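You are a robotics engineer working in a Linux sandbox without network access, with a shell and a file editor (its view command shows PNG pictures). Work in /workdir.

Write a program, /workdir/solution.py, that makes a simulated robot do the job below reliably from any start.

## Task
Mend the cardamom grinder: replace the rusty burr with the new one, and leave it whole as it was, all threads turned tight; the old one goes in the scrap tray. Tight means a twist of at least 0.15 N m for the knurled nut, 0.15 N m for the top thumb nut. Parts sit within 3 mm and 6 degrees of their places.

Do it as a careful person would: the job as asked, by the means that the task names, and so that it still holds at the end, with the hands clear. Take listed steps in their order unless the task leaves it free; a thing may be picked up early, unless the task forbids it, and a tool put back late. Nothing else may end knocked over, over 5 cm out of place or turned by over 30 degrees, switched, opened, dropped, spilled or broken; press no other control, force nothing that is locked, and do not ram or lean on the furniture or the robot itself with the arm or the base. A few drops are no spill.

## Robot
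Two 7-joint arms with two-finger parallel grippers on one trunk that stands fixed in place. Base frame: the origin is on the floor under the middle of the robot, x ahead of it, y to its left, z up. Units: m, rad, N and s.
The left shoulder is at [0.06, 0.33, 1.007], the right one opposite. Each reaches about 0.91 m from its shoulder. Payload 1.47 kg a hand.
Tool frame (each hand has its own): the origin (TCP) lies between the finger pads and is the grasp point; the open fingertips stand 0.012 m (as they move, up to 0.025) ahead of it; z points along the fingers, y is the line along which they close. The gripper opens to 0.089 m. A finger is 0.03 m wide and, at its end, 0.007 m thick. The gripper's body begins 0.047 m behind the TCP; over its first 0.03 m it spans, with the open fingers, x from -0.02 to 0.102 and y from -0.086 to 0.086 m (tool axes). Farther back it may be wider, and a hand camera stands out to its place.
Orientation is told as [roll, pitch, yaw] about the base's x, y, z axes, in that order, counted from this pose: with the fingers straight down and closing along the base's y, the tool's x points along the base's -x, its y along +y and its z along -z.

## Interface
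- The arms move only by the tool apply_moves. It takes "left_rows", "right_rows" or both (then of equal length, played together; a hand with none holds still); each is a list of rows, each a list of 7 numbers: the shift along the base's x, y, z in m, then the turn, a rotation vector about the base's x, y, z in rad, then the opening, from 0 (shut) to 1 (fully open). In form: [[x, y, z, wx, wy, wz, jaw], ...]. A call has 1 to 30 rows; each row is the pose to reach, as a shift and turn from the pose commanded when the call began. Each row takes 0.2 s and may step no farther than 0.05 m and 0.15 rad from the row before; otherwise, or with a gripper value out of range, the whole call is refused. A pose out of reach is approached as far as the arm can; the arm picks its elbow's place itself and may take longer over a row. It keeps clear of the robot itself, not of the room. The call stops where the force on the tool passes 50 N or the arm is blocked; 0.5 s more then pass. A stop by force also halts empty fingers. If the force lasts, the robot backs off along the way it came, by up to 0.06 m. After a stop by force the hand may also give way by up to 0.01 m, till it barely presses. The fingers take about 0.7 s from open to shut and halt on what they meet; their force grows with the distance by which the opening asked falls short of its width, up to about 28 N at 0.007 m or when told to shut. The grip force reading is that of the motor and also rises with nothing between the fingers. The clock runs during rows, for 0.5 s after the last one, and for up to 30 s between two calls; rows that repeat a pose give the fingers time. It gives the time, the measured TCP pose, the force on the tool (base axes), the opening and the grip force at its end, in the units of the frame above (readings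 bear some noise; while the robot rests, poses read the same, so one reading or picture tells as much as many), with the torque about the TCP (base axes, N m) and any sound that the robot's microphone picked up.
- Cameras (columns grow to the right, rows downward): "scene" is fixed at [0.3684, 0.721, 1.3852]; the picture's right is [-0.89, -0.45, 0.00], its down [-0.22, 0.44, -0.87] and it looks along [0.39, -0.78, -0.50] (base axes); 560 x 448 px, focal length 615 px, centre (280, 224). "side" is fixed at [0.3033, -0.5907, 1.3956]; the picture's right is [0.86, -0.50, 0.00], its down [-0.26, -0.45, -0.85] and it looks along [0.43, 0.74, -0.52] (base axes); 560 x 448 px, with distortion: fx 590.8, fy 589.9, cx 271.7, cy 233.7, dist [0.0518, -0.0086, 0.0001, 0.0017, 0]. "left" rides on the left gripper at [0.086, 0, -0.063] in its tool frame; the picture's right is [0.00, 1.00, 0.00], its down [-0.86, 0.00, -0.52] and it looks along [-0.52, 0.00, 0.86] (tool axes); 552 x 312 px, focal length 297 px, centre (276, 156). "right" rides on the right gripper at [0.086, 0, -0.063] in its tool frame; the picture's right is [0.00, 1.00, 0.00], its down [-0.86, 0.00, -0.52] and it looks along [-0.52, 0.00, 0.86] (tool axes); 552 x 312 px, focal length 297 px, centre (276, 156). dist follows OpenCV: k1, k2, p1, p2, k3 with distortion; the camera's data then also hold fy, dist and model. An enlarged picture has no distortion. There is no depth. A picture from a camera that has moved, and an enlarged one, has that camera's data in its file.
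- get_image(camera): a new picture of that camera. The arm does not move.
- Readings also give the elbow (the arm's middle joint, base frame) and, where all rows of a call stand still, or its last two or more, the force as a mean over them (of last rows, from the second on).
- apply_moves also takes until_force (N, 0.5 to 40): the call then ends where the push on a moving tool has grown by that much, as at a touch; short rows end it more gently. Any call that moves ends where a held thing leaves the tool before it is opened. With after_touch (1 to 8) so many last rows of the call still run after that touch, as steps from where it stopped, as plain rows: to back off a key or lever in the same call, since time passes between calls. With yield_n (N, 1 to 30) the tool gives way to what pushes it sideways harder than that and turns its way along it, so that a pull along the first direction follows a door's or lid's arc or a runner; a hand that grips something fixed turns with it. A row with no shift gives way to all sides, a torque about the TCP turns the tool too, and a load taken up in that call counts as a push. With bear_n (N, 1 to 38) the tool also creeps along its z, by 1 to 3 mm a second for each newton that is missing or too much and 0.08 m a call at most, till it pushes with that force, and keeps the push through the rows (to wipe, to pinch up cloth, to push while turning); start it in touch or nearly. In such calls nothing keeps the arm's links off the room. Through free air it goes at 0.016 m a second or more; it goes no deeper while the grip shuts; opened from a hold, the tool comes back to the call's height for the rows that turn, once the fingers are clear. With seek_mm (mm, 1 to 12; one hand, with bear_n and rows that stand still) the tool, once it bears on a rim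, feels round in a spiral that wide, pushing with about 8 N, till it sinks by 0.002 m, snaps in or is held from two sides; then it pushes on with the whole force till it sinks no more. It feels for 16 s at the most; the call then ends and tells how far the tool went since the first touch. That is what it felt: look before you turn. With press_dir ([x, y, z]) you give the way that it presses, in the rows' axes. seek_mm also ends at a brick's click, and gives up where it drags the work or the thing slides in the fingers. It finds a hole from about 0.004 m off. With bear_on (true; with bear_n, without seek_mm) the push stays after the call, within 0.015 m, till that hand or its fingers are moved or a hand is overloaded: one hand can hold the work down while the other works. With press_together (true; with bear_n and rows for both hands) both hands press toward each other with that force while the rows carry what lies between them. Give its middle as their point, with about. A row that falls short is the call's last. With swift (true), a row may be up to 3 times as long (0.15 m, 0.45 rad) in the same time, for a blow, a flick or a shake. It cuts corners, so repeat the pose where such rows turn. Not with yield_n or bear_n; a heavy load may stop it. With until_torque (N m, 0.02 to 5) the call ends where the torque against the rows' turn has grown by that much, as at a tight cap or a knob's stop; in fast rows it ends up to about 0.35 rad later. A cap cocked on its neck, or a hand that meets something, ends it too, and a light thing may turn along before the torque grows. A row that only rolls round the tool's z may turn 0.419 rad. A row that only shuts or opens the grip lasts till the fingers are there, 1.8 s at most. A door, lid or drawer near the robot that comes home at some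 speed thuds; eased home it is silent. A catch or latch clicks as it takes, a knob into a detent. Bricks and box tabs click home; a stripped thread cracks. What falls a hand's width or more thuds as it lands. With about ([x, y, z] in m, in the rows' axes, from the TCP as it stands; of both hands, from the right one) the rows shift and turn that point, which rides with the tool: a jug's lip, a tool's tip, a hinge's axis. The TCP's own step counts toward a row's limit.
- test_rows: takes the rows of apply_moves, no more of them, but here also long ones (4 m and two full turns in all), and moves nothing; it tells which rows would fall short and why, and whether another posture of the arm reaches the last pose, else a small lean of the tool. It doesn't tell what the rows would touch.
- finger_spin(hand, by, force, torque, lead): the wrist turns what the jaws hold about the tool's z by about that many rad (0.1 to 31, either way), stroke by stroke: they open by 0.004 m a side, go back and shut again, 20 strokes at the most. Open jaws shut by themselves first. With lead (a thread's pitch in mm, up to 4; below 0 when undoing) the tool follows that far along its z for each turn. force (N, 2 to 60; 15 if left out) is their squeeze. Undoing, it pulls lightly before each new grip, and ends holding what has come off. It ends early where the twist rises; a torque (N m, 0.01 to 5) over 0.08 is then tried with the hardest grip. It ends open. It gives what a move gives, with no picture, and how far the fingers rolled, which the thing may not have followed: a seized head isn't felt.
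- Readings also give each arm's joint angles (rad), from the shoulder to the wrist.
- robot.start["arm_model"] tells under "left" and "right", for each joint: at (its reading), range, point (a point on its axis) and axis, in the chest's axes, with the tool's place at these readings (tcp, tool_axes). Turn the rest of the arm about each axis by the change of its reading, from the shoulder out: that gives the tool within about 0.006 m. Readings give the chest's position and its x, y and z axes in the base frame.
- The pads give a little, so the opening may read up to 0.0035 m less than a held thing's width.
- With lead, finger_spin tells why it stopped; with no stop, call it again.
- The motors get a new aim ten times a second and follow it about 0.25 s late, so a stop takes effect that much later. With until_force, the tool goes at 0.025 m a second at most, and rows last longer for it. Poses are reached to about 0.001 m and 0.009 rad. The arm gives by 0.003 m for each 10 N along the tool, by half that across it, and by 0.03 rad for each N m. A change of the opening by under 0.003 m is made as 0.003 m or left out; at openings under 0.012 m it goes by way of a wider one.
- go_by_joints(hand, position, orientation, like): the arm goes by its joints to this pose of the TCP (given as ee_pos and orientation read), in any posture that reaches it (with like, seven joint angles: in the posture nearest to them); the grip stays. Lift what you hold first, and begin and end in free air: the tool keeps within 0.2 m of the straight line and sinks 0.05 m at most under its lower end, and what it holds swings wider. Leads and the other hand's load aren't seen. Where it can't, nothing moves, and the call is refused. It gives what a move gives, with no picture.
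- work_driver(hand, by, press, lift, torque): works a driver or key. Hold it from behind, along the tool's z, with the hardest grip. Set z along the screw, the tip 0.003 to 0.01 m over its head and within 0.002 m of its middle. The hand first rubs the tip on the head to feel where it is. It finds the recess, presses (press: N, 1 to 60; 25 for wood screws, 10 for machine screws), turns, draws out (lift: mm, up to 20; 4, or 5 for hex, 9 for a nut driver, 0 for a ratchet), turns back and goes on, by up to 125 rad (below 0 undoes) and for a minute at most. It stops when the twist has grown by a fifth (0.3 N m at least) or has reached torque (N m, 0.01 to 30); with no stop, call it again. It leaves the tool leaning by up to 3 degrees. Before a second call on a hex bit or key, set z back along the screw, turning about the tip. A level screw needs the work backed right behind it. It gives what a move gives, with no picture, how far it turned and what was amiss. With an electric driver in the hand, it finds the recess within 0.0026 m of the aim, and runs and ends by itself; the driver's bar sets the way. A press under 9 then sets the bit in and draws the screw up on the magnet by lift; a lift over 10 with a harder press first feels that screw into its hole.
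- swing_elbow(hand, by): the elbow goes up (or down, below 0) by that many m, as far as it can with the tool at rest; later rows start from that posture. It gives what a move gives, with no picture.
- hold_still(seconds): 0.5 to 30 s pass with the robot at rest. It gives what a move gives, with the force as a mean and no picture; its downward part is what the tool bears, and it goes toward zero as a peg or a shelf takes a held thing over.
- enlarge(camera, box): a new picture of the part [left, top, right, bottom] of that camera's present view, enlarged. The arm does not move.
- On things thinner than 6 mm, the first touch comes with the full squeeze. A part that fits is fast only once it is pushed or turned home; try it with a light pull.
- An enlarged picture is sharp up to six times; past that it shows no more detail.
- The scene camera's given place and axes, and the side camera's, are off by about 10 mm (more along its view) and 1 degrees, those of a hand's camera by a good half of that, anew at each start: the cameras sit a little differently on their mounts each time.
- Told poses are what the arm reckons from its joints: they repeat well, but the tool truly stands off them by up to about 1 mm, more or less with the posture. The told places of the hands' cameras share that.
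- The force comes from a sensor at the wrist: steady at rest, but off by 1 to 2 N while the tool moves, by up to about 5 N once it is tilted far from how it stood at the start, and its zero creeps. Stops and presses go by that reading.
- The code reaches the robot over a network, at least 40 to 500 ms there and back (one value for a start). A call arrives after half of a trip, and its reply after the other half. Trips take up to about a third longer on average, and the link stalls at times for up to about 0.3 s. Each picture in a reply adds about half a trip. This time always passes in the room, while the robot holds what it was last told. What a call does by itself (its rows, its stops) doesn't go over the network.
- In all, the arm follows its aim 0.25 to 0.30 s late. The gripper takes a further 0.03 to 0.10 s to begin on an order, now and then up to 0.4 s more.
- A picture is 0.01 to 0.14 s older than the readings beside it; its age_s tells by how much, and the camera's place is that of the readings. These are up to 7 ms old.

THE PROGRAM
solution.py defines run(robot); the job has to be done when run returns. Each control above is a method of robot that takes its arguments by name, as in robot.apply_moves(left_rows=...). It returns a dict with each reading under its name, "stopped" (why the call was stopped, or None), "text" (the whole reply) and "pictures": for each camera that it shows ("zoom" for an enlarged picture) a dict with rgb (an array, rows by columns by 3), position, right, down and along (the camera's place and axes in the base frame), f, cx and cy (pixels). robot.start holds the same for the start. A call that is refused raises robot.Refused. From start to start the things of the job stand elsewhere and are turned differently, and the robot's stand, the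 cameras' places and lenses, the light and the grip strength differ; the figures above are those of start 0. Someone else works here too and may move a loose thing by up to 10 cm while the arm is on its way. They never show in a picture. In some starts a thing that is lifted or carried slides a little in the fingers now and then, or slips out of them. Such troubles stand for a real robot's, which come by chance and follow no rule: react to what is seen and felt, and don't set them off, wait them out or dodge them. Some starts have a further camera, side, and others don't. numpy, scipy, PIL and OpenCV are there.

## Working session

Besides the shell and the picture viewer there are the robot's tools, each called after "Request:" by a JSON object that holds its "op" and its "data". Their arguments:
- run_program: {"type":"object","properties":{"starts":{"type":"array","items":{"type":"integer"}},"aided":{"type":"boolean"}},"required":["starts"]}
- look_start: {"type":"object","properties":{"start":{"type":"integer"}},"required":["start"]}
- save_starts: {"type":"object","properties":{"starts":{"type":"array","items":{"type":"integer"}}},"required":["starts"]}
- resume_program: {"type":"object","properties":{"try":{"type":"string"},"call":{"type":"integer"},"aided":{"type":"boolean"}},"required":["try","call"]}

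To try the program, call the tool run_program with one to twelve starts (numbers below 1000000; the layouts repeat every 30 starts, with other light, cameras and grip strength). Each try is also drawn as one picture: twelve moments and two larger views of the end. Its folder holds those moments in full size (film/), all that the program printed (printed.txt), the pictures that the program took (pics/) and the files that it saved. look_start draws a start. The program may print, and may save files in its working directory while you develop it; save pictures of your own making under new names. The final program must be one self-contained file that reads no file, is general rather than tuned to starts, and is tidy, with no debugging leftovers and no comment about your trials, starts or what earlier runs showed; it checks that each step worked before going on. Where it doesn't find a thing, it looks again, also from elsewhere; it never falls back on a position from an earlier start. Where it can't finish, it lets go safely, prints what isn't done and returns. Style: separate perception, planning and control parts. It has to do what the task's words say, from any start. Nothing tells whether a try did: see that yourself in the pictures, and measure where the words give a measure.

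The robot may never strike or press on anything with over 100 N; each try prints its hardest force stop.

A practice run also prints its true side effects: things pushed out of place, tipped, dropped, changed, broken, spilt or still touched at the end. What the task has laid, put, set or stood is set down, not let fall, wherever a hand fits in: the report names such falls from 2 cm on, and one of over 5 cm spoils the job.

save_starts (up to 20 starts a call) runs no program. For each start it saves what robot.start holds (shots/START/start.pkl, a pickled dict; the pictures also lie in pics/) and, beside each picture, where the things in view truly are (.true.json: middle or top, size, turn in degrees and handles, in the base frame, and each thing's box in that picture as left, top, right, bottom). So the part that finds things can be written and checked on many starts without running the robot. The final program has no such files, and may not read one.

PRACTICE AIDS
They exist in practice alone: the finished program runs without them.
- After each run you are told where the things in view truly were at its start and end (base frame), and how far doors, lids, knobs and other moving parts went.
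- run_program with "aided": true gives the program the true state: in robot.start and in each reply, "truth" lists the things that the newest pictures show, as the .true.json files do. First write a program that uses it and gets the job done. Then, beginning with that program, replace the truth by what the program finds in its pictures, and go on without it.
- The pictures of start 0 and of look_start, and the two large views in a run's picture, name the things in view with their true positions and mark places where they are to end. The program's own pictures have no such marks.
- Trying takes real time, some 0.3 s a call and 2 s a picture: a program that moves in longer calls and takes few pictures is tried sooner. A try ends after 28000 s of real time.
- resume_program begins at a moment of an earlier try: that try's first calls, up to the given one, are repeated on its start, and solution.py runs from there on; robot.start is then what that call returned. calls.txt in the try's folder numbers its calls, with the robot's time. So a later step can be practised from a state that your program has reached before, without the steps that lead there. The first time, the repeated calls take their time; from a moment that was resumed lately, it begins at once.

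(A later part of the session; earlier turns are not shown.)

```bash
cd /workdir && cat src/60_job.py
```

```text
# ======================================================================================
# The job
# ======================================================================================

class Job:
    FIRST_GUESS = np.array([0.695, 0.07, 0.74])
    ATTEMPTS, STEPS = 7, 40

    def __init__(self, robot):
        self.arm, self.camera, self.scene = Arm(robot), Camera(robot), Scene()
        self.load = None
        self.yaws = {}
        self.first_views = []
        self.missing = None
        self.scrapped, self.fitted, self.askew = False, set(), set()

    # ---- Seeing ------------------------------------------------------------------------

    def dressed(self, view):
        """The view, made to know what of it the fingers and their load hide."""
        self.arm.align(view.tool)
        view.in_the_way = [Thing(finger_solids(self.arm.opening), view.tool)]
        if self.load:
            self.sight_load(view)
        return view

    def look(self, point, radius):
        return self.dressed(self.camera.close_up(self.arm.tool, point, radius))

    def overviews(self):
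        """Overviews of the work from one lookout after another, with what has changed in them."""
        scene = self.scene
        for index, pose in enumerate(lookouts(scene.mat.p if scene.mat else self.FIRST_GUESS)):
            if scene.body:
                self.travel(pose, FULL_OPENING)
            else:
                self.arm.unfold(pose)
            view = self.dressed(self.camera.overview())
            if self.first_views:
                view.compare(self.first_views[index], scene.mat.p[2])
            yield view

    def get_bearings(self):
        """Find the grinder, learn from it how the camera sits, and then find the rest."""
        scene = self.scene
        self.arm.clear_other_arm()
        for overview in self.overviews():
            scene.mat, scene.mat_halves = find_mat(overview, self.FIRST_GUESS[2]) or (None, None)
            fit = scene.mat and find_grinder(overview, scene)
            if borne_out(fit, 0.5):
                break
        else:
            raise Stuck('the grinder is not to be seen')
        scene.body = fit.frame
        self.calibrate_camera()
        bar = plan_shaft_grasp(scene, HOPPER, scene.place_of(HOPPER)).heading
        scene.stack[HOPPER] = Frame.upright(UP * HOPPER.seat, bar - scene.body.yaw)
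        self.yaws = {part: frame.yaw for part, frame in scene.stack.items()}
        overview.camera = overview.told * self.camera.mount
        scene.mat, scene.mat_halves = find_mat(overview, scene.body.p[2])
        self.take_stock(overview, [NEW_BURR])
        views = []
        for view in self.overviews():
            if scene.tray is None or NEW_BURR not in scene.loose:
                self.take_stock(view, [] if NEW_BURR in scene.loose else [NEW_BURR])
            views.append(view)
        if scene.tray is None or NEW_BURR not in scene.loose:
            raise Stuck(f'the {"new burr" if scene.tray else "tray"} is not to be seen')
        for view in views:
            view.erase(scene.loose[NEW_BURR].out(NEW_BURR.middle), 0.025)
        self.first_views = views

    def calibrate_camera(self):
        scene = self.scene
        for _ in range(3):
            sightings = []
            for pose in calibration_poses(scene.body):
                if pose.lean == self.arm.aim.lean == 0 and apart(pose.p, self.arm.aim.p) < 0.003:
                    self.arm.play(self.arm.rolled(pose.heading - self.arm.aim.heading, 0.0))
                else:
                    self.arm.fly([pose], 0.045)
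                view = self.look(scene.body.p + UP * 0.12, 0.085)
                fit = track(view, scene.grinder, scene.body, 0.02 if sightings else 0.035,
                            LOOSELY * [1, 1, 2, 0.3, 0.3, 1], rises=span(-0.024, 0.024, 0.006))
                if not sightings:
                    scene.body = Frame.upright(fit.frame.p, fit.frame.yaw)
                    for part in (HOPPER, CRANK):
                        place = fit.frame * scene.stack[part]
                        place = best_yaw(view, part.at(place), place)
                        place = refine(view, part.at, place, STANDING, scene.things([part])).frame
                        scene.stack[part] = Frame.upright(UP * part.seat, place.yaw - fit.frame.yaw)
                if borne_out(fit, 0.5):
                    sightings.append((view, Frame(fit.frame.p, fit.frame.R)))
            if len(sightings) == 4:
                self.camera.mount, scene.body, miss = calibrate(sightings, scene.grinder)
                if miss < 0.8:
                    return
            fit = find_grinder(next(self.overviews()), scene)
            scene.body = fit.frame if borne_out(fit, 0.5) else scene.body
        raise Stuck('the pictures of the grinder do not agree')

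    def take_stock(self, view, wanted):
        """Note where an overview shows the things; wanted is left listing those still to find."""
        scene = self.scene
        fit = track_grinder(view, scene)
        if not borne_out(fit):
            fit = find_grinder(view, scene)
        if borne_out(fit):
            scene.body = Frame.upright((*fit.frame.p[:2], scene.mat.p[2]), fit.frame.yaw)
        scene.tray = find_tray(view, scene.mat.p[2]) or scene.tray
        for part in [part for part in scene.loose if part not in wanted]:
            fit = track_loose(view, scene, part, 0.004)
            if fit.count > 45 and fit.support < 0.45:
                scene.forget(part)
                wanted.append(part)
        for part in list(wanted):
            fit = find_loose(view, scene, part, scene.mat.p, 0.42)
            if borne_out(fit, 0.6, 25) and evidence(fit) > 1.5:
                scene.loose[part] = fit.frame
                wanted.remove(part)

    def survey(self, part=None):
        """Look over the work from one place after another, till all is accounted for."""
        self.scene.forget(part)
        wanted = [part] if part else []
        for view in self.overviews():
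            self.scene.surprises = []
            self.take_stock(view, wanted)
            if not wanted:
                return
        if part in wanted:
            raise Lost(part)

    def sight_grinder(self, view, covers=()):
        fit = track_grinder(view, self.scene, covers)
        if not borne_out(fit, 0.5):
            self.survey()
            raise Mishap('the grinder was not where it had been')
        self.scene.body = fit.frame

    def look_down_shaft(self, part, expected):
        """A view from over the grinder, with the hand turned to suit a part expected there."""
        scene = self.scene
        grasp = plan_shaft_grasp(scene, part, scene.body * expected)
        self.travel(self.over_shaft(grasp), part.opening)
        view = self.look(scene.body.p + UP * max(part.seat, 0.09), 0.062)
        self.sight_grinder(view, [] if part in scene.stack else part.at(scene.body * expected))
        return view

    def sight_on_shaft(self, part):
        """Look at a part from over the shaft; note and tell whether it is on it."""
        scene = self.scene
        expected = scene.stack.get(part, Frame.upright(UP * part.seat, self.yaws.get(part, 0.0)))
        fit = track_on_shaft(self.look_down_shaft(part, expected), scene, part, expected)
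        there = borne_out(fit, 0.55 if part in scene.stack else 0.72)
        scene.forget(part)
        if there:
            scene.stack[part] = frame = scene.body.inverse() * fit.frame
            if part.solids is BURR and frame.p[2] < part.seat + 0.008:
                frame.p[2] = part.seat  # seen from straight above, its height hardly shows
        return there

    def sight_loose(self, part):
        """Look at a loose part from close by; note and tell whether it is there."""
        scene = self.scene
        middle = scene.loose[part].out(part.middle)
        outline = scene.loose[part].out(part.surface)
        view = self.look((outline.min(0) + outline.max(0)) / 2, 0.06)
        fit = track_loose(view, scene, part, 0.008)
        if not borne_out(fit, 0.8):
            found = find_loose(view, scene, part, middle, 0.045)
            fit = max([fit, found] if borne_out(found, 0.65) else [fit], key=evidence)
        scene.forget(part)
        if borne_out(fit):
            scene.loose[part] = fit.frame
        return borne_out(fit)

    def sight_load(self, view):
        """Measure how the held part sits in the fingers."""
        view.in_the_way = [Thing(finger_solids(self.arm.opening), view.tool)]
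        fit = track_held(view, self.load)
        if borne_out(fit, 0.45):
            self.load = self.load._replace(in_hand=view.tool.inverse() * fit.frame)
        view.in_the_way += self.load.part.at(view.tool * self.load.in_hand)

    def yaw_error(self, part):
        """Look how far a part under its nut is turned from how it was."""
        scene = self.scene
        self.rise()
        fit = track_clamped(self.look_down_shaft(part, scene.stack[part]), scene, part)
        if borne_out(fit):
            scene.stack[part] = Frame.upright(UP * part.seat, fit.frame.yaw - scene.body.yaw)
        turned = scene.stack[part].yaw - self.yaws[part]
        return (turned + part.period / 2) % part.period - part.period / 2

    # ---- Moving about ------------------------------------------------------------------

    def travel(self, goal, opening=None):
        """Go to a pose round or over the things; with a part in hand, low and gently.

        The hand feels its way down to a goal that is not known to be clear.
        """
        arm, goal = self.arm, within_reach(goal)
        if arm.wound_up and not self.load and abs(goal.lean - arm.aim.lean) > 0.05:
            self.unwind()
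        if self.load:
            points, margin, gap, step = self.load.points, 0.014, 0.012, 0.024
        else:
            widths = np.linspace(arm.opening, opening, 2 + int(abs(opening - arm.opening) / 0.025))
            points = np.vstack([hand_points(width) for width in widths])
            margin, gap, step = 0.020, 0.020, 0.036
            if opening > arm.jaw + 0.02:
                self.rise()
            arm.jaw = opening
        terrain = Terrain(self.scene, self.scene.obstacles())
        doubtful = max(0.0, terrain.lift(goal.frame.out(points) - goal.p, goal.p, 0.002))
        above = within_reach(goal.shifted(UP * doubtful))
        arm.fly(plan_path(terrain, points, arm.aim, above, margin, gap), step)
        if doubtful and arm.lower(goal, 6) > 0.004:
            arm.fly([above], 0.012)
            self.scene.barred.append(goal)
            raise Mishap('something is in the way')

    def rise(self, height=0.0):
        """Draw the open fingers straight up, out of the things and at least to this height."""
        arm, terrain = self.arm, Terrain(self.scene, self.scene.obstacles(), known=0.2)
        cloud = arm.aim.frame.out(hand_points(arm.opening)) - arm.aim.p
        lift = max(terrain.lift(cloud, arm.aim.p, 0.020) + 0.015, height - arm.aim.p[2])
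        if lift > 0:
            arm.fly([within_reach(arm.aim.shifted(UP * lift * s)) for s in (0.5, 1)], 0.03)

    def unwind(self):
        """Give the arm its usual posture again. With the wrist straight the hand hardly swings."""
        arm = self.arm
        high = arm.aim.at_height(max(arm.aim.p[2], self.scene.mat.p[2] + 0.30))
        straight = Pose(high.p, azimuth(high.p), 0.9)
        if arm.move([high, straight], 0.024):
            raise Mishap('the hand met something on its way')
        arm.unfold(straight)

    def over_shaft(self, pose):
        return pose.at_height(self.scene.body.p[2] + 0.208)

    def working_lean(self, part):
        frame = self.scene.body * Frame.upright(UP * part.seat, self.yaws.get(part, 0.0))
        return plan_shaft_grasp(self.scene, part, frame).lean

    # ---- Taking and putting ------------------------------------------------------------

    def reach_down(self, part, frame, grasp):
        """Bring the open fingers down round a part."""
        tips = grasp.frame.out(hand_points(self.arm.jaw))[:, 2].min()
        near = frame.out(part.surface)
        near = near[np.linalg.norm((near - grasp.p)[:, :2], axis=1) < 0.045]
        self.arm.fly([grasp.shifted(UP * (near[:, 2].max() - tips + 0.004))], 0.03)
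        if self.arm.lower(grasp) > 0.003:
            self.scene.barred.append(grasp)
            raise Mishap('the fingers met something')

    def hold(self, part, frame, handle, serves=True):
        """Note a part as held; the jaws have brought its handle to their middle."""
        self.scene.forget(part)
        self.scene.clear_doubts()
        if not part.period and frame.tilt < 0.2:
            frame = frame.moved(spin=UP * (self.arm.aim.heading - frame.yaw))
        in_hand = self.arm.tool.inverse() * frame
        aside = in_hand.out(np.array([handle.x, 0, (handle.low + handle.high) / 2]))[1]
        self.load = Load(part, in_hand.moved((0, -aside, 0)), handle.width, serves)

    def take_off(self, part):
        """Take a part off the shaft; by its very top, if the fingers have met something there."""
        arm, scene, handle = self.arm, self.scene, part.handles[0]
        if not self.sight_on_shaft(part):
            raise Mishap('it is not on the shaft')
        frame = scene.place_of(part)
        if part.pitch:
            frame = Frame.upright((*scene.body.p[:2], frame.p[2]))
        grasp = plan_shaft_grasp(scene, part, frame)
        usual = not scene.bars(grasp)
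        if not usual:
            grasp = grasp.shifted(UP * (handle.high - handle.low - 0.007))
        self.reach_down(part, frame, grasp)
        if part.pitch:
            turns = THREAD_TURNS - max(0.0, scene.stack[part].p[2] - part.seat - MM) / part.pitch
            arm.unscrew(part, turns)
            frame = Frame.upright(frame.p + arm.aim.p - grasp.p)
        else:
            unloaded = arm.force
            arm.shut_on(part.width)
            arm.yield_sideways(unloaded)
        self.hold(part, frame, handle, usual)
        top = arm.aim.shifted(UP * (scene.body.p[2] + OVER_SHAFT - frame.p[2]))
        arm.fly([top], 0.012)

    def pick_up(self, part):
        """Pick up a loose part, looking for it anew whenever it is not where it was."""
        arm, scene = self.arm, self.scene
        for _ in range(6):
            pick = part in scene.loose and plan_pick(scene, part, self.working_lean(part))
            if not pick:
                self.survey(part)
                pick = plan_pick(scene, part, self.working_lean(part))
            if not pick:
                raise Lost(part)
            frame = scene.loose[part]
            hover = pick.pose.shifted(UP * (HOVER - min(part.grip, 0.02)))
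            self.travel(hover, pick.handle.width + SLACK)
            if not self.sight_loose(part):
                scene.decoys.append(frame.out(part.middle))
                continue
            seen = scene.loose[part]
            swing = wrap(part.bearing(seen) - part.bearing(frame))
< truncated lines 313-321 >
...le, pick.serves)
        arm.fly([within_reach(arm.aim.shifted(UP * rise)) for rise in (0.025, 0.05)], 0.016)

    def set_down(self, spot, ground):
        """Put the held part down on a spot, if the ground there has the colour that it should."""
        arm, scene, part = self.arm, self.scene, self.load.part
        heading = easiest(spot.yaw - self.load.askew, spot.foot)
        self.travel(self.load.resting_pose(spot.foot, heading).shifted(
            UP * 0.062 - 0.02 * level(heading)))
        view = self.look(spot.foot + UP * 0.03, 0.07)
        footprint = Frame.upright(*spot).out(underside(part.surface) * [1, 1, 0])
        around = np.vstack([footprint + shift for shift in circle(0.005, 4)]
                           + [spot.foot + circle(part.width / 2 + 0.014, 24)])
        around = around[scene.on_mat(around, 0.003)]
        known = scene.things() if ground is is_blue else scene.grinder(scene.body)
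        if ground_flaws(view, ground, around, known) > 3 + 4 * len(scene.surprises) ** 2:
            scene.surprises.append(spot.foot)
            raise Mishap('the place for it had changed')
        pose = self.load.resting_pose(spot.foot, heading)
        self.travel(pose.shifted(UP * 0.012))
        for _ in range(3):
            if arm.lower(pose.shifted(-UP * 0.005), 2.5) < 0.008:
                break
        else:
            arm.move([pose.shifted(UP * 0.06)], 0.012)
            scene.surprises.append(spot.foot)
            raise Mishap('something is under it')
        frame = self.let_go()
        scene.loose[part] = Frame.upright((*frame.p[:2], spot.foot[2]), frame.yaw)
        self.rise(arm.aim.p[2] + 0.05)
        if not self.sight_loose(part):
            raise Mishap('it does not stay where it was put')

    def let_go(self):
        """Open the fingers; tells where the part was."""
        load, self.load = self.load, None
        frame = self.arm.tool * load.in_hand
        self.arm.open(load.width + SLACK)
        return frame

    def park(self):
        """Put the held part on the mat, leaving room for those still to come off."""
        scene, part = self.scene, self.load.part
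        stripping = RUSTY_BURR in scene.stack
        later = [other for other in ABOVE_BURR if stripping and other in scene.stack]
        for parts in (later + [part], [part]):
            leans = {other: self.working_lean(other) for other in parts}
            spot = plan_parking(scene, self.load, leans)
            if spot:
                return self.set_down(spot, is_blue)
        raise Stuck(f'there is no room on the mat for the {part.name}')

    def insertion_pose(self, height, yaw):
        """The pose that holds the part on the shaft's axis with its foot at this height."""
        load, body = self.load, self.scene.body
        over = body.p + UP * OVER_SHAFT
        heading = max(shaft_headings(self.scene, load.part, body.yaw + yaw - load.askew),
                      key=lambda heading: min(0.002, spare_reach(*load.pose(over, heading))))
        return load.pose(body.p + UP * height, heading)

    def slide_down(self, height, yaw):
        """Lower the held part from over the shaft to this height. Tells whether it got there.

        Where it sticks it is pushed more firmly, and after that the hand feels round for the way.
        """
        arm, beyond = self.arm, 0.003
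        near_enough = beyond + (0.0017 if self.load.part.pitch else 0.0032)
        goal = self.insertion_pose(height - beyond, yaw)
        for attempt in range(5):
            if arm.lower(goal, 8 if attempt else 3.5) < near_enough:
                return True
            foot = (arm.tool * self.load.in_hand).p
            self.sight_load(self.camera.close_up(arm.tool, foot + self.load.part.middle, 0.05))
            goal = goal.at_height(self.insertion_pose(height - beyond, yaw).p[2])
            if attempt and arm.tool.p[2] - goal.p[2] > near_enough:
                arm.seek()
                goal = arm.aim.at_height(goal.p[2])
        return False

    def put_on(self, yaw):
        """Slide the held part down the shaft to its seat, or start a nut on its thread."""
        arm, scene, part = self.arm, self.scene, self.load.part
        rest = part.seat + THREAD_TURNS * part.pitch
        self.travel(self.insertion_pose(OVER_SHAFT + 0.008, yaw))
        for _ in range(2):
            self.sight_grinder(self.look(scene.body.p + UP * 0.15, 0.06))
            arm.fly([within_reach(self.insertion_pose(SHAFT_TOP + 0.004, yaw))], 0.012)
            if self.slide_down(rest, yaw) and (not part.pitch or self.start_thread()):
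                frame = self.let_go()
                scene.stack[part] = Frame.upright(UP * rest, frame.yaw - scene.body.yaw)
                return
            height = self.insertion_pose(OVER_SHAFT + 0.002, yaw).p[2]
            arm.fly([arm.aim.at_height(height)], 0.012)
        self.load = self.load._replace(serves=False)
        raise Mishap('it does not go onto the shaft')

    def start_thread(self):
        """Give the held nut a part of a turn about its own axis. Tells whether it has taken."""
        arm, load = self.arm, self.load
        foot = (arm.aim.frame * load.in_hand).p - UP * 0.7 * MM
        arm.move([load.pose(foot, arm.aim.heading - angle) for angle in span(0, 1.2, 0.25)], 0.003)
        return arm.tug()

    def reach_for_nut(self, nut):
        """Bring the open fingers round a nut that is on the shaft."""
        arm, scene = self.arm, self.scene
        frame = Frame(scene.body.p + UP * scene.stack[nut].p[2])
        grasp = grasp_pose(nut, frame.p, azimuth(frame.p), 0.0)
        if np.linalg.norm(arm.aim.p - grasp.p) > 0.012:
            self.travel(self.over_shaft(grasp), nut.opening)
            self.reach_down(nut, frame, grasp)
        else:
            arm.fly([grasp._replace(heading=arm.aim.heading)], 0.003)

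    def swing(self, part, nut, angle):
        """Turn the part under a loose nut: the fingers straddle the nut and push a spoke."""
        arm, scene = self.arm, self.scene
        opening, sense = nut.width + 0.009, np.sign(angle)
        spoke = next(solid for solid in part.solids if isinstance(solid, Block))
        corner = np.array([FINGER_HALF, opening / 2])
        idle = np.arctan2(corner[1], corner[0]) - np.arcsin(spoke.high[1] / np.linalg.norm(corner))
        frame = scene.place_of(part)
        heading = min((easiest(frame.yaw + flip, frame.p) for flip in (0, np.pi)),
                      key=lambda h: abs(h + sense * idle - azimuth(frame.p)))
        tips = scene.body.p + UP * (part.seat + spoke.high[2] - 0.005)
        pose = pinch(tips, opening, heading, 0.0)
        self.travel(self.over_shaft(pose), opening)
        self.reach_down(nut, scene.place_of(nut), pose)
        arm.play(arm.rolled(sense * idle + angle, 0.0, 0.1), until_torque=0.1)
        arm.play(arm.rolled(-sense * 0.3, 0.0))
        self.rise()

    def crank_round(self, angle):
        """Turn the crank a little way by its knob."""
        arm, frame, knob = self.arm, self.scene.place_of(CRANK), CRANK.handles[-1]
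        poses = plan_cranking(frame, knob, angle)
        self.travel(self.over_shaft(poses[0]), knob.width + SLACK)
        self.reach_down(CRANK, frame, poses[0])
        arm.shut_on(knob.width)
        arm.move(poses[1:], 0.003, until_force=4)
        arm.open(knob.width + SLACK)
        self.rise()

    def square_up(self, part, nut):
        """Loosen a nut and turn the part under it to how it was, but for the drag to come."""
        self.reach_for_nut(nut)
        self.arm.loosen(nut)
        self.scene.stack[nut] = Frame(UP * (nut.seat + nut.pitch / 2))
        for _ in range(4):
            error = self.yaw_error(part) - part.drag[1]
            if abs(error) < 0.03:
                return
            if part is CRANK:
                self.crank_round(-np.clip(error, -0.8, 0.8))
            else:
                self.swing(part, nut, -np.clip(error, -0.8, 0.8))

    def run_down(self, nut):
        self.reach_for_nut(nut)
        self.arm.run_down(nut, (self.scene.stack[nut].p[2] - nut.seat) / nut.pitch - 0.2)
        self.arm.open(nut.opening)
        self.scene.stack[nut] = Frame(UP * nut.seat)

    def tighten(self, nut):
        self.reach_for_nut(nut)
        twist = self.arm.tighten(nut)
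        self.arm.open(nut.opening)
        if twist < TIGHT:
            raise Mishap(f'it bore a twist of only {twist:.2f} N m')
        print(f'The {nut.name} is tight: {twist:.2f} N m.')

    def fasten(self, nut):
        """Run a nut down and tighten it, and see that the part under it is turned as it was."""
        under = ABOVE_BURR[ABOVE_BURR.index(nut) - 1]
        for last in (False, False, False, True):
            self.run_down(nut)
            if abs(self.yaw_error(under) - under.drag[1]) < 0.06 or last:
                self.tighten(nut)
                if abs(self.yaw_error(under)) < SQUARE:
                    return
            if not last:
                self.square_up(under, nut)
        self.askew.add(under)

    def take(self, part):
        """Get the part into the fingers, in any way."""
        if part in self.scene.stack:
            self.take_off(part)
        elif not self.load:
            self.pick_up(part)

    # ---- The steps ---------------------------------------------------------------------

    def remove(self, part):
        """Take a part off the grinder, or from wherever it has fallen, and put it on the mat."""
        self.fitted.discard(part)
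        self.askew.discard(part)
        self.take(part)
        self.park()
        if self.scene.surprises:
            self.survey()

    def find(self, part):
        """Try once more to get the missing part, and put it on the mat."""
        try:
            self.remove(part)
        except Lost:
            raise Stuck(f'the {part.name} cannot be got at') from None
        self.missing = None

    def scrap(self, part):
        """Put a part in the tray, unless it is seen to lie there."""
        scene = self.scene
        if self.load and scene.surprises:
            self.park()
        if scene.surprises:
            self.survey()
        if not scene.tray_holds(part):
            self.take(part)
            spot = plan_scrapping(scene, self.load)
            if spot is None:
                raise Stuck('the tray is out of reach')
            self.set_down(spot, is_red)
        self.scrapped = True

    def seated(self, part, slack=0.0):
        """Whether a part was seen on its seat. The crank droops there till its nut is on."""
        frame = self.scene.stack.get(part)
        rise, tilt = (0.0055, 0.2) if part is CRANK else (0.003 + slack, 0.08)
        return (frame is not None and -0.003 < frame.p[2] - part.seat < rise
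                and apart(frame.p, (0, 0)) < 0.003 and frame.tilt < tilt)

    def fit(self, part):
        if not self.seated(part, THREAD_TURNS * part.pitch):
            for _ in range(5):
                self.take(part)
                if self.load.serves:
                    break
                self.park()
            else:
                raise Mishap('it could not be gripped the right way')
            self.put_on(self.yaws.get(part, 0.0) + sum(part.drag))
        if part.pitch:
            self.fasten(part)
        self.rise()
        if not (self.sight_on_shaft(part) and self.seated(part)):
            raise Mishap('it does not sit on its seat')
        self.fitted.add(part)

    def check(self, part):
        """See that the scrapped part still lies in the tray."""
        if not self.load:
            self.survey()
        self.scrapped = self.scene.tray_holds(part)
        self.scrap(part)

    def recover(self, part, mishap):
        """Find out how things stand after a mishap."""
        arm, scene = self.arm, self.scene
        if isinstance(mishap, Slipped):
            self.load = None
            scene.forget(part)
        if self.load:
            if arm.wound_up:
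                self.unwind()
            return
        arm.open(min(FULL_OPENING, max(arm.opening, part.width) + 0.013))
        if arm.wound_up:
            self.unwind()
        self.rise()
        if part in scene.loose:
            self.survey()
        elif not self.sight_on_shaft(part):
            self.survey(part)

    def persist(self, step, part):
        """Carry out a step, trying again after each mishap. Tells whether it came to its end."""
        mishap = None
        for _ in range(self.ATTEMPTS):
            try:
                if mishap:
                    self.recover(part, mishap)
                step(part)
                return True
            except Mishap as trouble:
                print(f'Trouble with the {part.name}: {trouble}.')
                mishap = trouble
            except Lost:
                print(f'The {part.name} is out of sight or out of reach.')
                self.missing = part
                self.scene.clear_doubts()
                return False
        raise Stuck(f'the {part.name} gave trouble again and again')

    def due(self):
        """The next step and its part. A missing part may lie in the hopper, so that comes off."""
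        on_shaft = [part for part in ABOVE_BURR if part in self.scene.stack]
        if self.missing:
            covered = HOPPER in on_shaft and self.missing.seat > HOPPER.seat
            return (self.remove, on_shaft[-1]) if covered else (self.find, self.missing)
        if not self.scrapped and on_shaft and not self.fitted:
            return self.remove, on_shaft[-1]
        if not self.scrapped:
            return self.scrap, RUSTY_BURR
        to_fit = [part for part in (NEW_BURR, *ABOVE_BURR) if part not in self.fitted]
        return (self.fit, to_fit[0]) if to_fit else (self.check, RUSTY_BURR)

    def work(self):
        self.get_bearings()
        for _ in range(self.STEPS):
            step, part = self.due()
            if self.persist(step, part) and step == self.check:
                return
        raise Stuck('things keep going astray')

    def undone(self):
        unfitted = [part for part in (NEW_BURR, *ABOVE_BURR) if part not in self.fitted]
        return (['scrap the rusty burr'] * (not self.scrapped)
                + [f'fit the {part.name}' for part in unfitted]
                + [f'turn the {part.name} as it was' for part in self.askew])

    def withdraw(self):
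        """Put down what is held and take the hand away from the work."""
        if self.load:
            self.park()
        if self.scene.body:
            self.arm.open(self.arm.opening + 0.013)
            self.rise()
            self.travel(next(lookouts(self.scene.mat.p)), FULL_OPENING)


def run(robot):
    job = Job(robot)
    for stage in (job.work, job.withdraw):
        try:
            stage()
        except (Mishap, Stuck, robot.Refused) as reason:
            print(f'Stopped: {reason}.')
    undone = job.undone()
    print('Not done: ' + ', '.join(undone) + '.' if undone else 'The grinder is mended.')
```

```bash
cd /workdir && cat src/50_control.py
```

```text
# ======================================================================================
# Control
# ======================================================================================

class Mishap(Exception):
    """A step went wrong in a way that another attempt may mend."""


class Slipped(Mishap):
    """The part has left the fingers."""


class Lost(Exception):
    """A part is nowhere to be seen, or lies where it can't be gripped."""


class Stuck(Exception):
    """The job can't be finished."""


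class Arm:
    """The left arm. Its poses are those that the hand camera tells, so both agree."""
    DOWN = np.diag([-1.0, 1.0, -1.0])
    EASY_POSTURE = [0.2, 0.1, 0.25, 1.5, -0.1, 0.9, 0.45]
    ROLL_STEP, TURN_STEP = 0.41, 0.135

    def __init__(self, robot):
        self.robot = robot
        self.reading = robot.start
        self.aim = None
        self.drift = np.zeros(3)
        self.jaw = FULL_OPENING
        self.gripped = None

    @property
    def tool(self):
        turned = Rotation.from_euler('xyz', self.reading['left_orientation']).as_matrix()
        return Frame(self.reading['left_ee_pos'] + self.drift, turned @ self.DOWN)

    @property
    def force(self):
        return np.array(self.reading['left_force'])

    @property
    def twist(self):
        return self.reading['left_moment'][2]

    @property
    def opening(self):
        return self.reading['left_grip_width']

    @property
    def wrist(self):
        return self.reading['left_joint angles'][6]

    @property
    def wound_up(self):
        """Whether the forearm is rolling over into a posture that has less reach."""
        roll, bend = self.reading['left_joint angles'][4:6]
        return abs(roll) > (0.9 if bend < 0 else 2.4)

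    def clear_other_arm(self):
        """Swing the right arm aside about its shoulder."""
        arm = np.array(self.reading['right_ee_pos']) - SHOULDER * [1, -1, 1]
        rows = [[*(turn(UP * angle) @ arm - arm), 0, 0, angle, 1] for angle in -span(0, 0.9, 0.08)]
        self.reading = self.robot.apply_moves(right_rows=np.array(rows[1:]).tolist())

    def unfold(self, pose):
        """Go to a pose in the posture that all later moves keep."""
        angles = Rotation.from_matrix(pose.frame.R @ self.DOWN).as_euler('xyz')
        self.reading = self.robot.go_by_joints(hand='left', position=(pose.p - self.drift).tolist(),
                                               orientation=angles.tolist(), like=self.EASY_POSTURE)
        self.aim = pose

    def align(self, tool):
        """Take note of where a picture, taken in free air, tells that the tool is."""
        shift = tool.p - self.tool.p
        self.drift += shift
        self.aim = self.aim.shifted((shift + tool.p - self.aim.p) / 2)

    def measured_pose(self, near):
        tool = self.tool
        heading = np.arctan2(tool.R[0, 1], -tool.R[1, 1])
        lean = np.arctan2(tool.R[2, 0], -tool.R[2, 2])
        return Pose(tool.p, near.heading + wrap(heading - near.heading), float(lean))

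    def resume_from(self, path):
        """After a stop, find where on the path the commanded pose has come to rest."""
        fine = [a.towards(b, s) for a, b in zip(path, path[1:]) for s in span(0, 1, 0.05)]
        tool = self.tool
        near = min(fine, key=lambda pose: np.linalg.norm(pose.p - tool.p)
                   + 0.05 * np.linalg.norm(pose.frame.R - tool.R))
        measured = self.measured_pose(near)
        if apart(near.p, tool.p) > 1.5 * MM or abs(near.lean - measured.lean) > 0.02:
            return measured
        return near.at_height(tool.p[2])

    def play(self, poses, jaws=None, **guards):
        """Run one row for each pose. Tells whether the arm was stopped on the way."""
        jaws = jaws or [self.jaw] * len(poses)
        while poses:
            rows = self.rows(poses, jaws)
            self.reading = self.robot.apply_moves(left_rows=rows, **guards)
            path, self.jaw = [self.aim, *poses[:len(rows)]], jaws[len(rows) - 1]
            poses, jaws = poses[len(rows):], jaws[len(rows):]
            stopped = bool(self.reading['stopped'])
            self.aim = self.resume_from(path) if stopped else path[-1]
            if self.gripped and self.opening < self.gripped - 0.006:
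                self.gripped = None
                raise Slipped('it left the fingers')
            if stopped:
                return True
        return False

    def rows(self, poses, jaws):
        """The rows for as many of the poses as go into one call."""
        rows, back = [], self.aim.frame.R.T
        rolling = all(pose.lean == self.aim.lean == 0 for pose in poses[:30])
        for pose, jaw in zip(poses[:30], jaws):
            if rolling:
                spin = UP * (pose.heading - self.aim.heading)
            else:
                spin = Rotation.from_matrix(pose.frame.R @ back).as_rotvec()
                if rows and np.linalg.norm(spin - rows[-1][3:6]) > 0.148:
                    break
            row = [*(pose.p - self.aim.p), *spin, min(1, jaw / FULL_OPENING)]
            rows.append([float(value) for value in row])
        return rows

    def move(self, way, step, **guards):
        """Follow straight lines through the poses, by at most a step in each row."""
        way = [self.aim, *way]
        legs = [max(np.linalg.norm(b.p - a.p) / step, 1e-6,
                    np.hypot(b.heading - a.heading, b.lean - a.lean) / self.TURN_STEP)
                for a, b in zip(way, way[1:])]
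        ends = np.cumsum([0, *legs])
        poses = []
        for at in span(0, ends[-1], 1)[1:-1]:
            leg = np.searchsorted(ends, at) - 1
            poses.append(way[leg].towards(way[leg + 1], (at - ends[leg]) / legs[leg]))
        return self.play(poses + way[-1:], **guards)

    def fly(self, way, step):
        """Move through free air, and make sure of having got there."""
        unloaded = self.force
        for _ in range(2):
            stopped = self.move(way, step)
            measured = self.measured_pose(self.aim)
            if stopped or np.linalg.norm(self.force - unloaded) > 7:
                self.aim = measured
                self.move([measured.shifted(UP * 0.02)], 0.01)
                raise Mishap('the hand met something on its way')
            if (np.linalg.norm(measured.p - self.aim.p) < 2.5 * MM
                    and np.linalg.norm(self.tool.R - self.aim.frame.R) < 0.04):
                return
            self.aim, way = measured, way[-1:]
        if np.linalg.norm(self.aim.p - way[-1].p) > 0.005:
            raise Mishap('the arm does not reach that far')

    def lower(self, pose, force=3.5):
        """Creep to the pose till something is felt. Tells how far above it the tool ended."""
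        self.move([pose], 0.003, until_force=force)
        return self.tool.p[2] - pose.p[2]

    def seek(self):
        """Feel round, pressing down lightly, till the held part finds its way on."""
        self.play([self.aim] * 2, bear_n=8, seek_mm=3, press_dir=[0, 0, -1])
        self.aim = self.aim._replace(p=self.tool.p)

    def open(self, width):
        self.gripped = None
        self.play([self.aim], [width])

    def shut_on(self, width, poses=()):
        """Shut the jaws, after going through any poses, on something this wide."""
        poses = list(poses) or [self.aim]
        self.play(poses, [self.jaw] * (len(poses) - 1) + [0.0])
        if abs(self.opening - width) > 0.004:
            raise Mishap('the jaws did not close on it')
        self.gripped = self.opening

    def yield_sideways(self, unloaded):
        """Move till something gripped that can't move aside pushes no more."""
        for _ in range(3):
            push = (self.force - unloaded) * [1, 1, 0]
            if np.linalg.norm(push) < 2:
                return
            self.play([self.aim.shifted(np.clip(push * 0.2 * MM, -2 * MM, 2 * MM))])

    def rolled(self, angle, rise, step=ROLL_STEP):
        """The poses that roll the upright tool by an angle while it rises."""
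        end = Pose(self.aim.p + UP * rise, self.aim.heading + angle, 0.0)
        return [self.aim.towards(end, s) for s in span(0, 1, step / max(abs(angle), step))[1:]]

    def regrip(self, part, wrist):
        """Let go of a nut, roll the wrist to this angle and grip the nut again."""
        poses = [self.aim, *self.rolled(wrist - self.wrist, 0.0)]
        self.gripped, self.jaw = None, part.width + 0.010
        self.shut_on(part.width, poses + poses[-1:])

    def tug(self):
        """Pull lightly on the held nut. Tells whether its thread holds it; if not, it is lifted."""
        low, height = self.aim, self.tool.p[2]
        stopped = self.move([low.shifted(UP * 0.005)], 0.001, until_force=5)
        held = stopped or self.tool.p[2] < height + 0.002
        if held:
            self.move([low], 0.002)
        return held

    def unscrew(self, nut, turns):
        """Turn a nut off its thread; it is on by about so many turns. Ends holding it."""
        unloaded, done = self.force, 0.0
        while done < 2 * np.pi * (THREAD_TURNS + 4):
            self.regrip(nut, -WRIST_RANGE)
            self.yield_sideways(unloaded)
            angle = WRIST_RANGE - self.wrist
            self.play(self.rolled(angle, nut.pitch * angle / (2 * np.pi)))
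            done += angle
            if done > 2 * np.pi * turns + 1 and not self.tug():
                return
        raise Stuck(f'the {nut.name} does not come off')

    def run_down(self, nut, turns):
        """Turn a nut down its thread till it meets resistance, due in about so many turns.

        Resistance that comes much too early counts only if a new grip meets it as well.
        """
        unloaded, left, resisted = self.force, 2 * np.pi * turns - 1.0, False
        while left > -2 * np.pi * 2.5:
            if self.wrist < 0.6 - WRIST_RANGE or resisted or not self.gripped:
                self.regrip(nut, WRIST_RANGE)
                self.yield_sideways(unloaded)
            angle, heading = self.wrist + WRIST_RANGE, self.aim.heading
            if left > 0.3 and not resisted:
                angle, step = min(angle, left), self.ROLL_STEP
            else:
                angle, step = min(angle, 3.0), 0.12
            sink = nut.pitch * angle / (2 * np.pi) * (self.force[2] - unloaded[2] < 5)
            stopped = self.play(self.rolled(-angle, -sink, step), until_torque=0.08)
            left -= heading - self.aim.heading
            if stopped and (resisted or left < np.pi):
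                return
            resisted = stopped
        raise Mishap('it does not take to its thread')

    def tighten(self, nut):
        """Twist a nut that has run down till it is firm. Tells the twist that it has borne.

        Where the fingers creep round it before that, brisk strokes take it as far as they can.
        """
        self.open(nut.width + 0.010)
        unloaded = self.twist
        self.regrip(nut, WRIST_RANGE)
        twists = [self.twist - unloaded]
        for _ in range(16):
            self.play(self.rolled(-np.clip((FIRM - twists[-1]) / 3.5, 0.025, 0.06), 0.0) * 2)
            twists.append(self.twist - unloaded)
            if twists[-1] > FIRM:
                return twists[-1]
        for stroke in range(2):
            if stroke:
                self.regrip(nut, WRIST_RANGE)
            self.play(self.rolled(-WRIST_RANGE - self.wrist, 0.0, 0.3))
            twists.append(self.twist - unloaded)
        return max(twists)

    def loosen(self, nut):
        """Back a nut off its seat by half turns, till it turns freely."""
        force, twist = self.force, self.twist
        for _ in range(4):
            self.regrip(nut, -np.pi / 2)
            self.yield_sideways(force)
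            self.play(self.rolled(np.pi, nut.pitch / 2))
            if abs(self.twist - twist) < 0.06:
                return self.open(nut.opening)
        raise Mishap('it does not come loose')
```

```bash
cd /workdir && cat dev/x_slip.py && cat dev/harness.py && cat sum.sh lg.sh tr.sh && sed -n 305,325p src/60_job.py
```

```text
# ---- practice only: let parts go in mid-carry
_P, _MAX, _SALT = 0.2, 3, 2
class Slippy:
    def __init__(s, r, spy):
        s.r, s.spy, s.left = r, spy, _MAX
        s.rng = np.random.default_rng([_SALT, int(r.start['pictures']['left']['rgb'].sum())])
    def __getattr__(s, n): return getattr(s.r, n)
    def apply_moves(s, **k):
        j = s.spy.job; rows = k.get('left_rows')
        if rows and j.load and j.arm.gripped and len(rows) >= 5 and len(k) == 1 and 'travel' in s.spy.where() and s.left and s.rng.random() < _P:
            i = s.rng.integers(0, len(rows) - 2); s.left -= 1
            rows = [list(r) for r in rows[:i + 3]]
            for r in rows[i:]: r[6] = (j.load.width + 0.006) / 0.089
            print(f'The INJ drop {j.load.part.name} at', np.round(j.arm.aim.p + rows[i + 1][:3] - j.scene.body.p, 2))
            s.r.apply_moves(left_rows=rows)
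            r = s.r.apply_moves(left_rows=[[0] * 7]); r['stopped'] = 'injected'
            return r
        return s.r.apply_moves(**k)
_spy_init = Spy.__init__
def _spy_init2(s, robot):
    _spy_init(s, robot); s.r = Slippy(robot, s)
Spy.__init__ = _spy_init2


# ------------------------------------------------------------------ dev harness
import pickle, sys, time, traceback, inspect
_run = run
_N = {'cardamom grinder body': None, 'top thumb nut': THUMB_NUT, 'grinder crank': CRANK, 'knurled nut': KNURLED_NUT,
      'grinder hopper': HOPPER, 'grinding ring': RING, 'rusty burr': RUSTY_BURR, 'new burr': NEW_BURR}
_NAME = {v: k for k, v in _N.items()}
_C = {p: np.array([0.0305 * (p is CRANK), 0, {CRANK: .030, HOPPER: .058, KNURLED_NUT: .01}.get(p, p.height) / 2]) for p in _NAME if p}
class Spy:
    def __init__(s, robot):
        s.r, s.start, s.Refused = robot, robot.start, robot.Refused
        s.T = {t['name']: t for t in robot.start.get('truth', [])}; s.rec = []; s.job = None; s.last = {}; s.n = 0; s.t = 0; s.cpu = time.process_time()
    def where(s):
        return '>'.join(f.function for f in inspect.stack(0)[::-1] if f.function in WHERE)[-48:]
    def cmp(s, part, f):
        t = s.T.get(_NAME[part])
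        if not t or not AIDED: return np.round(f.p, 4), round(np.degrees(f.yaw), 1), round(np.degrees(f.tilt), 1)
        c = f.out(_C[part]) if part else f.p
        e = (c - t['centre']) * 1000
        if not part: e[2] = (c[2] - .737) * 1000
        return f"e={np.round(e, 1)} yaw={np.degrees(f.yaw):.1f}/{t['yaw']} tilt={np.degrees(f.tilt):.1f}/{t['tilt']}"
    def diffs(s):
        j = s.job; sc = j.scene
        now = {None: sc.body} if sc.body else {}
        now.update(sc.loose)
        if sc.body: now.update(sc.stack)
        for p, f in now.items():
            if s.last.get(p) is not f:
                s.last[p] = f; print('      ~', p.name if p else 'body', 'stack' if p in sc.stack else '', s.cmp(p, sc.place_of(p) if p else f), np.round(f.p * 1000, 1) if p in sc.stack else '')
        if j.load and s.last.get('load') is not j.load:
            s.last['load'] = j.load; print('      ~ load', j.load.part.name, np.round(j.load.in_hand.p * 1000, 1), s.cmp(j.load.part, j.arm.tool * j.load.in_hand))
    def __getattr__(s, name):
        fn = getattr(s.r, name)
        def call(**k):
            s.diffs(); cpu = time.process_time() - s.cpu; s.n += 1
            r = fn(**k); j = s.job; s.t = r.get('time', s.t)
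            old = dict(s.T)
            for t in r.get('truth', []): s.T[t['name']] = t
            if r.get('pictures'):
                pic = dict(list(r['pictures'].values())[0]); pic['rgb'] = cv2.imencode('.jpg', pic['rgb'], [cv2.IMWRITE_JPEG_QUALITY, 98, cv2.IMWRITE_JPEG_SAMPLING_FACTOR, cv2.IMWRITE_JPEG_SAMPLING_FACTOR_444])[1]
                fr = lambda f: f and (f.p, f.R)
                s.rec.append(dict(tag=s.where(), n=s.n, pic=pic, w=j.arm.opening, T=dict(s.T), mount=fr(j.camera.mount), load=j.load and (j.load.part.name, fr(j.load.in_hand)),
                    body=fr(j.scene.body), mat=fr(j.scene.mat), halves=j.scene.mat_halves, tray=fr(j.scene.tray), stack={p.name: fr(f) for p, f in j.scene.stack.items()}, loose={p.name: fr(f) for p, f in j.scene.loose.items()}))
                print(f'{s.n} pic{len(s.rec) - 1} {s.where()}' + (f' cpu={cpu:.1f}' if cpu > .5 else ''))
            elif 'left_ee_pos' in r:
                ex = [l[:60] for l in r['text'].split('\n') if l and not l.startswith(('left', 'right_', 'time', 'chest'))]
                ch = [f"{n[-5:]}{t['centre'] if 'centre' in t else t['top']}y{t['yaw']:.0f}t{t.get('tilt')}" for n, t in s.T.items() if n in old and t != old[n] and (n in _N or n == 'scrap tray')]
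                print(f"{s.n} t={s.t} {s.where()} r{len(k.get('left_rows', []))} p={r['left_ee_pos']} q7={','.join('%.1f' % q for q in r['left_joint angles'][4:])} F={r['left_force']} Mz={r['left_moment'][2]} w={r['left_grip_width']}", *ch, *ex, f'cpu={cpu:.1f}' if cpu > .5 else '')
            s.cpu = time.process_time(); return r
        return call
WHERE = {n for c in (Job, Arm) for n in vars(c)} - {'play', 'move', 'persist', 'work', 'look', 'take', '__init__', 'fly', 'look_down_shaft'}
def _logged(name):
    f = globals()[name]
    def g(*a, **k):
        r = f(*a, **k)
        if isinstance(r, Fit): print(f'      {name} sup={r.support:.2f} n={r.count}')
        elif name == 'calibrate': print('      mount', np.round(r[0].p * 1000, 1), np.round(np.degrees(Rotation.from_matrix(r[0].R).as_rotvec()), 2), 'miss', round(r[2], 2))
        elif name == 'plan_pick': print('      pick', r and (np.round(r.pose.p, 3), round(r.pose.heading, 2), r.pose.lean, float(r.handle.width), r.serves))
        else: print('     ', name, r if not isinstance(r, dict) else {p.name: (np.round(v.foot[:2], 3).tolist(), round(v.heading, 2)) for p, v in r.items()})
        return r
    globals()[name] = g
for _n in ('track', 'find_loose', 'find_grinder', 'calibrate', 'plan_parking', 'plan_scrapping', 'ground_flaws', 'plan_pick'): _logged(_n)
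SNAPS = {}; RESUME = None
_PN = {p.name: p for p in _NAME if p}
def _fr(f): return f and (f.p.tolist(), f.R.tolist())
def _snap(j):
    sc, a = j.scene, j.arm
    return dict(n=a.robot.n, body=_fr(sc.body), mat=_fr(sc.mat), tray=_fr(sc.tray), halves=sc.mat_halves.tolist(), stack={p.name: _fr(f) for p, f in sc.stack.items()},
        loose={p.name: _fr(f) for p, f in sc.loose.items()}, mount=_fr(j.camera.mount), gains=j.camera.gains.tolist(), aim=(a.aim.p.tolist(), float(a.aim.heading), float(a.aim.lean)), drift=a.drift.tolist(), jaw=float(a.jaw),
        yaws={p.name: y for p, y in j.yaws.items()}, scrapped=j.scrapped, fitted=[p.name for p in j.fitted], T=a.robot.T, f=j.camera.whole.f)
def _restore(j):
    S = RESUME; sc, a = j.scene, j.arm; F = lambda x: x and Frame(*x)
    sc.body, sc.mat, sc.tray, sc.mat_halves = F(S['body']), F(S['mat']), F(S['tray']), np.array(S['halves'])
    sc.stack = {_PN[n]: F(f) for n, f in S['stack'].items()}; sc.loose = {_PN[n]: F(f) for n, f in S['loose'].items()}
    j.camera.mount, j.camera.gains = F(S['mount']), np.array(S['gains']); a.aim = Pose(np.array(S['aim'][0]), *S['aim'][1:]); a.drift = np.array(S['drift']); a.jaw = S['jaw']
    j.yaws = {_PN[n]: y for n, y in S['yaws'].items()}; j.scrapped = S['scrapped']; j.fitted = {_PN[n] for n in S['fitted']}; a.robot.T.update(S['T']); a.robot.n += S['n']
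    j.first_views = list(j.overviews())
    for v in j.first_views:
        for p, f in sc.loose.items(): v.erase(f.out(p.middle), p.radius + .01)
_persist = Job.persist
def _persist2(j, step, part):
    key = f'{step.__name__} {part.name}'
    SNAPS[key] = _snap(j); print('##', key, 'call', j.arm.robot.n); return _persist(j, step, part)
Job.persist = _persist2
def run(robot):
    global AIDED
    AIDED = 'truth' in robot.start
    out = sys.stdout; sys.stdout = open('log.txt', 'w', buffering=1); np.set_printoptions(suppress=True, precision=4)
    spy = Spy(robot)
    if RESUME:
        spy.start = dict(robot.hold_still(seconds=.5), pictures=robot.get_image(camera='left')['pictures']); spy.n = 2; Job.get_bearings = _restore
    init = Job.__init__
    def init2(self, r): spy.job = self; init(self, r)
    Job.__init__ = init2
    try: _run(spy); spy.diffs()
    except Exception: traceback.print_exc(file=sys.stdout); traceback.print_exc(file=out, limit=-2)
    pickle.dump(spy.rec, open('rec.pkl', 'wb')); pickle.dump(SNAPS, open('snaps.pkl', 'wb')); sys.stdout.close(); sys.stdout = out
    print(*[l[:110] for l in open('log.txt') if l.startswith(('Trouble', 'Stopped', 'Not done', 'The '))][-2:], 't =', spy.t, sep='')
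#!/bin/sh
# sum.sh NNN : troubles of each try
for r in /workdir/runs/$1_*; do echo "${r#*start}: $(grep -h '^Trouble\|^Stopped\|^The ' $r/log.txt | grep -v 'tight' | sed 's/^The //; s/Trouble with the//; s/INJ drop/DROP/; s/  */ /g; s/out of sight or out of reach/LOST/; s/0\././g; s/: it left the fingers/ slip/' | tr '\n' ' ')"; done
#!/bin/sh
# lg.sh run [from-pattern] : compact log without the strokes
sed -n "/${2:-##}/,\$p" /workdir/runs/$1/log.txt | grep -v 'unscrew\|run_down>regrip' | sed 's/stopped in row \([0-9]*\) (left hand)/STOP\1/; s/the force on the tool changed/force/; s/ q7=[^ ]*//; s/[a-z_]*>\([a-z_]*>[a-z_]* \)/\1/; s/[a-z_]*>\([a-z_]*>[a-z_]* \)/\1/; s/[a-z_]*>\([a-z_]*>[a-z_]* \)/\1/; s/, / /g; s/\([^0-9]\)0\./\1./g; s/   */ /g' | cut -c1-${3:-170}
#!/bin/sh
# tr.sh RUN [before] [after] [width]: log round each trouble
./lg.sh $1 '.' ${4:-190} | grep -v 'pic[0-9]' | grep -B${2:-4} -A${3:-10} '^Trouble\|^Stopped\|out of sight'
            frame = scene.loose[part]
            hover = pick.pose.shifted(UP * (HOVER - min(part.grip, 0.02)))
            self.travel(hover, pick.handle.width + SLACK)
            if not self.sight_loose(part):
                scene.decoys.append(frame.out(part.middle))
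                continue
            seen = scene.loose[part]
            swing = wrap(part.bearing(seen) - part.bearing(frame))
            if np.linalg.norm(seen.p - frame.p) < 0.004 and abs(swing) < 0.1:
                break
        else:
            raise Mishap('it is not where it seemed to be')
        grasp = Pose(seen.p + turn(UP * swing) @ (pick.pose.p - frame.p),
                     pick.pose.heading + swing, pick.pose.lean)
        self.reach_down(part, seen, grasp)
        arm.shut_on(pick.handle.width)
        self.hold(part, seen, pick.handle, pick.serves)
        arm.fly([within_reach(arm.aim.shifted(UP * rise)) for rise in (0.025, 0.05)], 0.016)

    def set_down(self, spot, ground):
        """Put the held part down on a spot, if the ground there has the colour that it should."""
```

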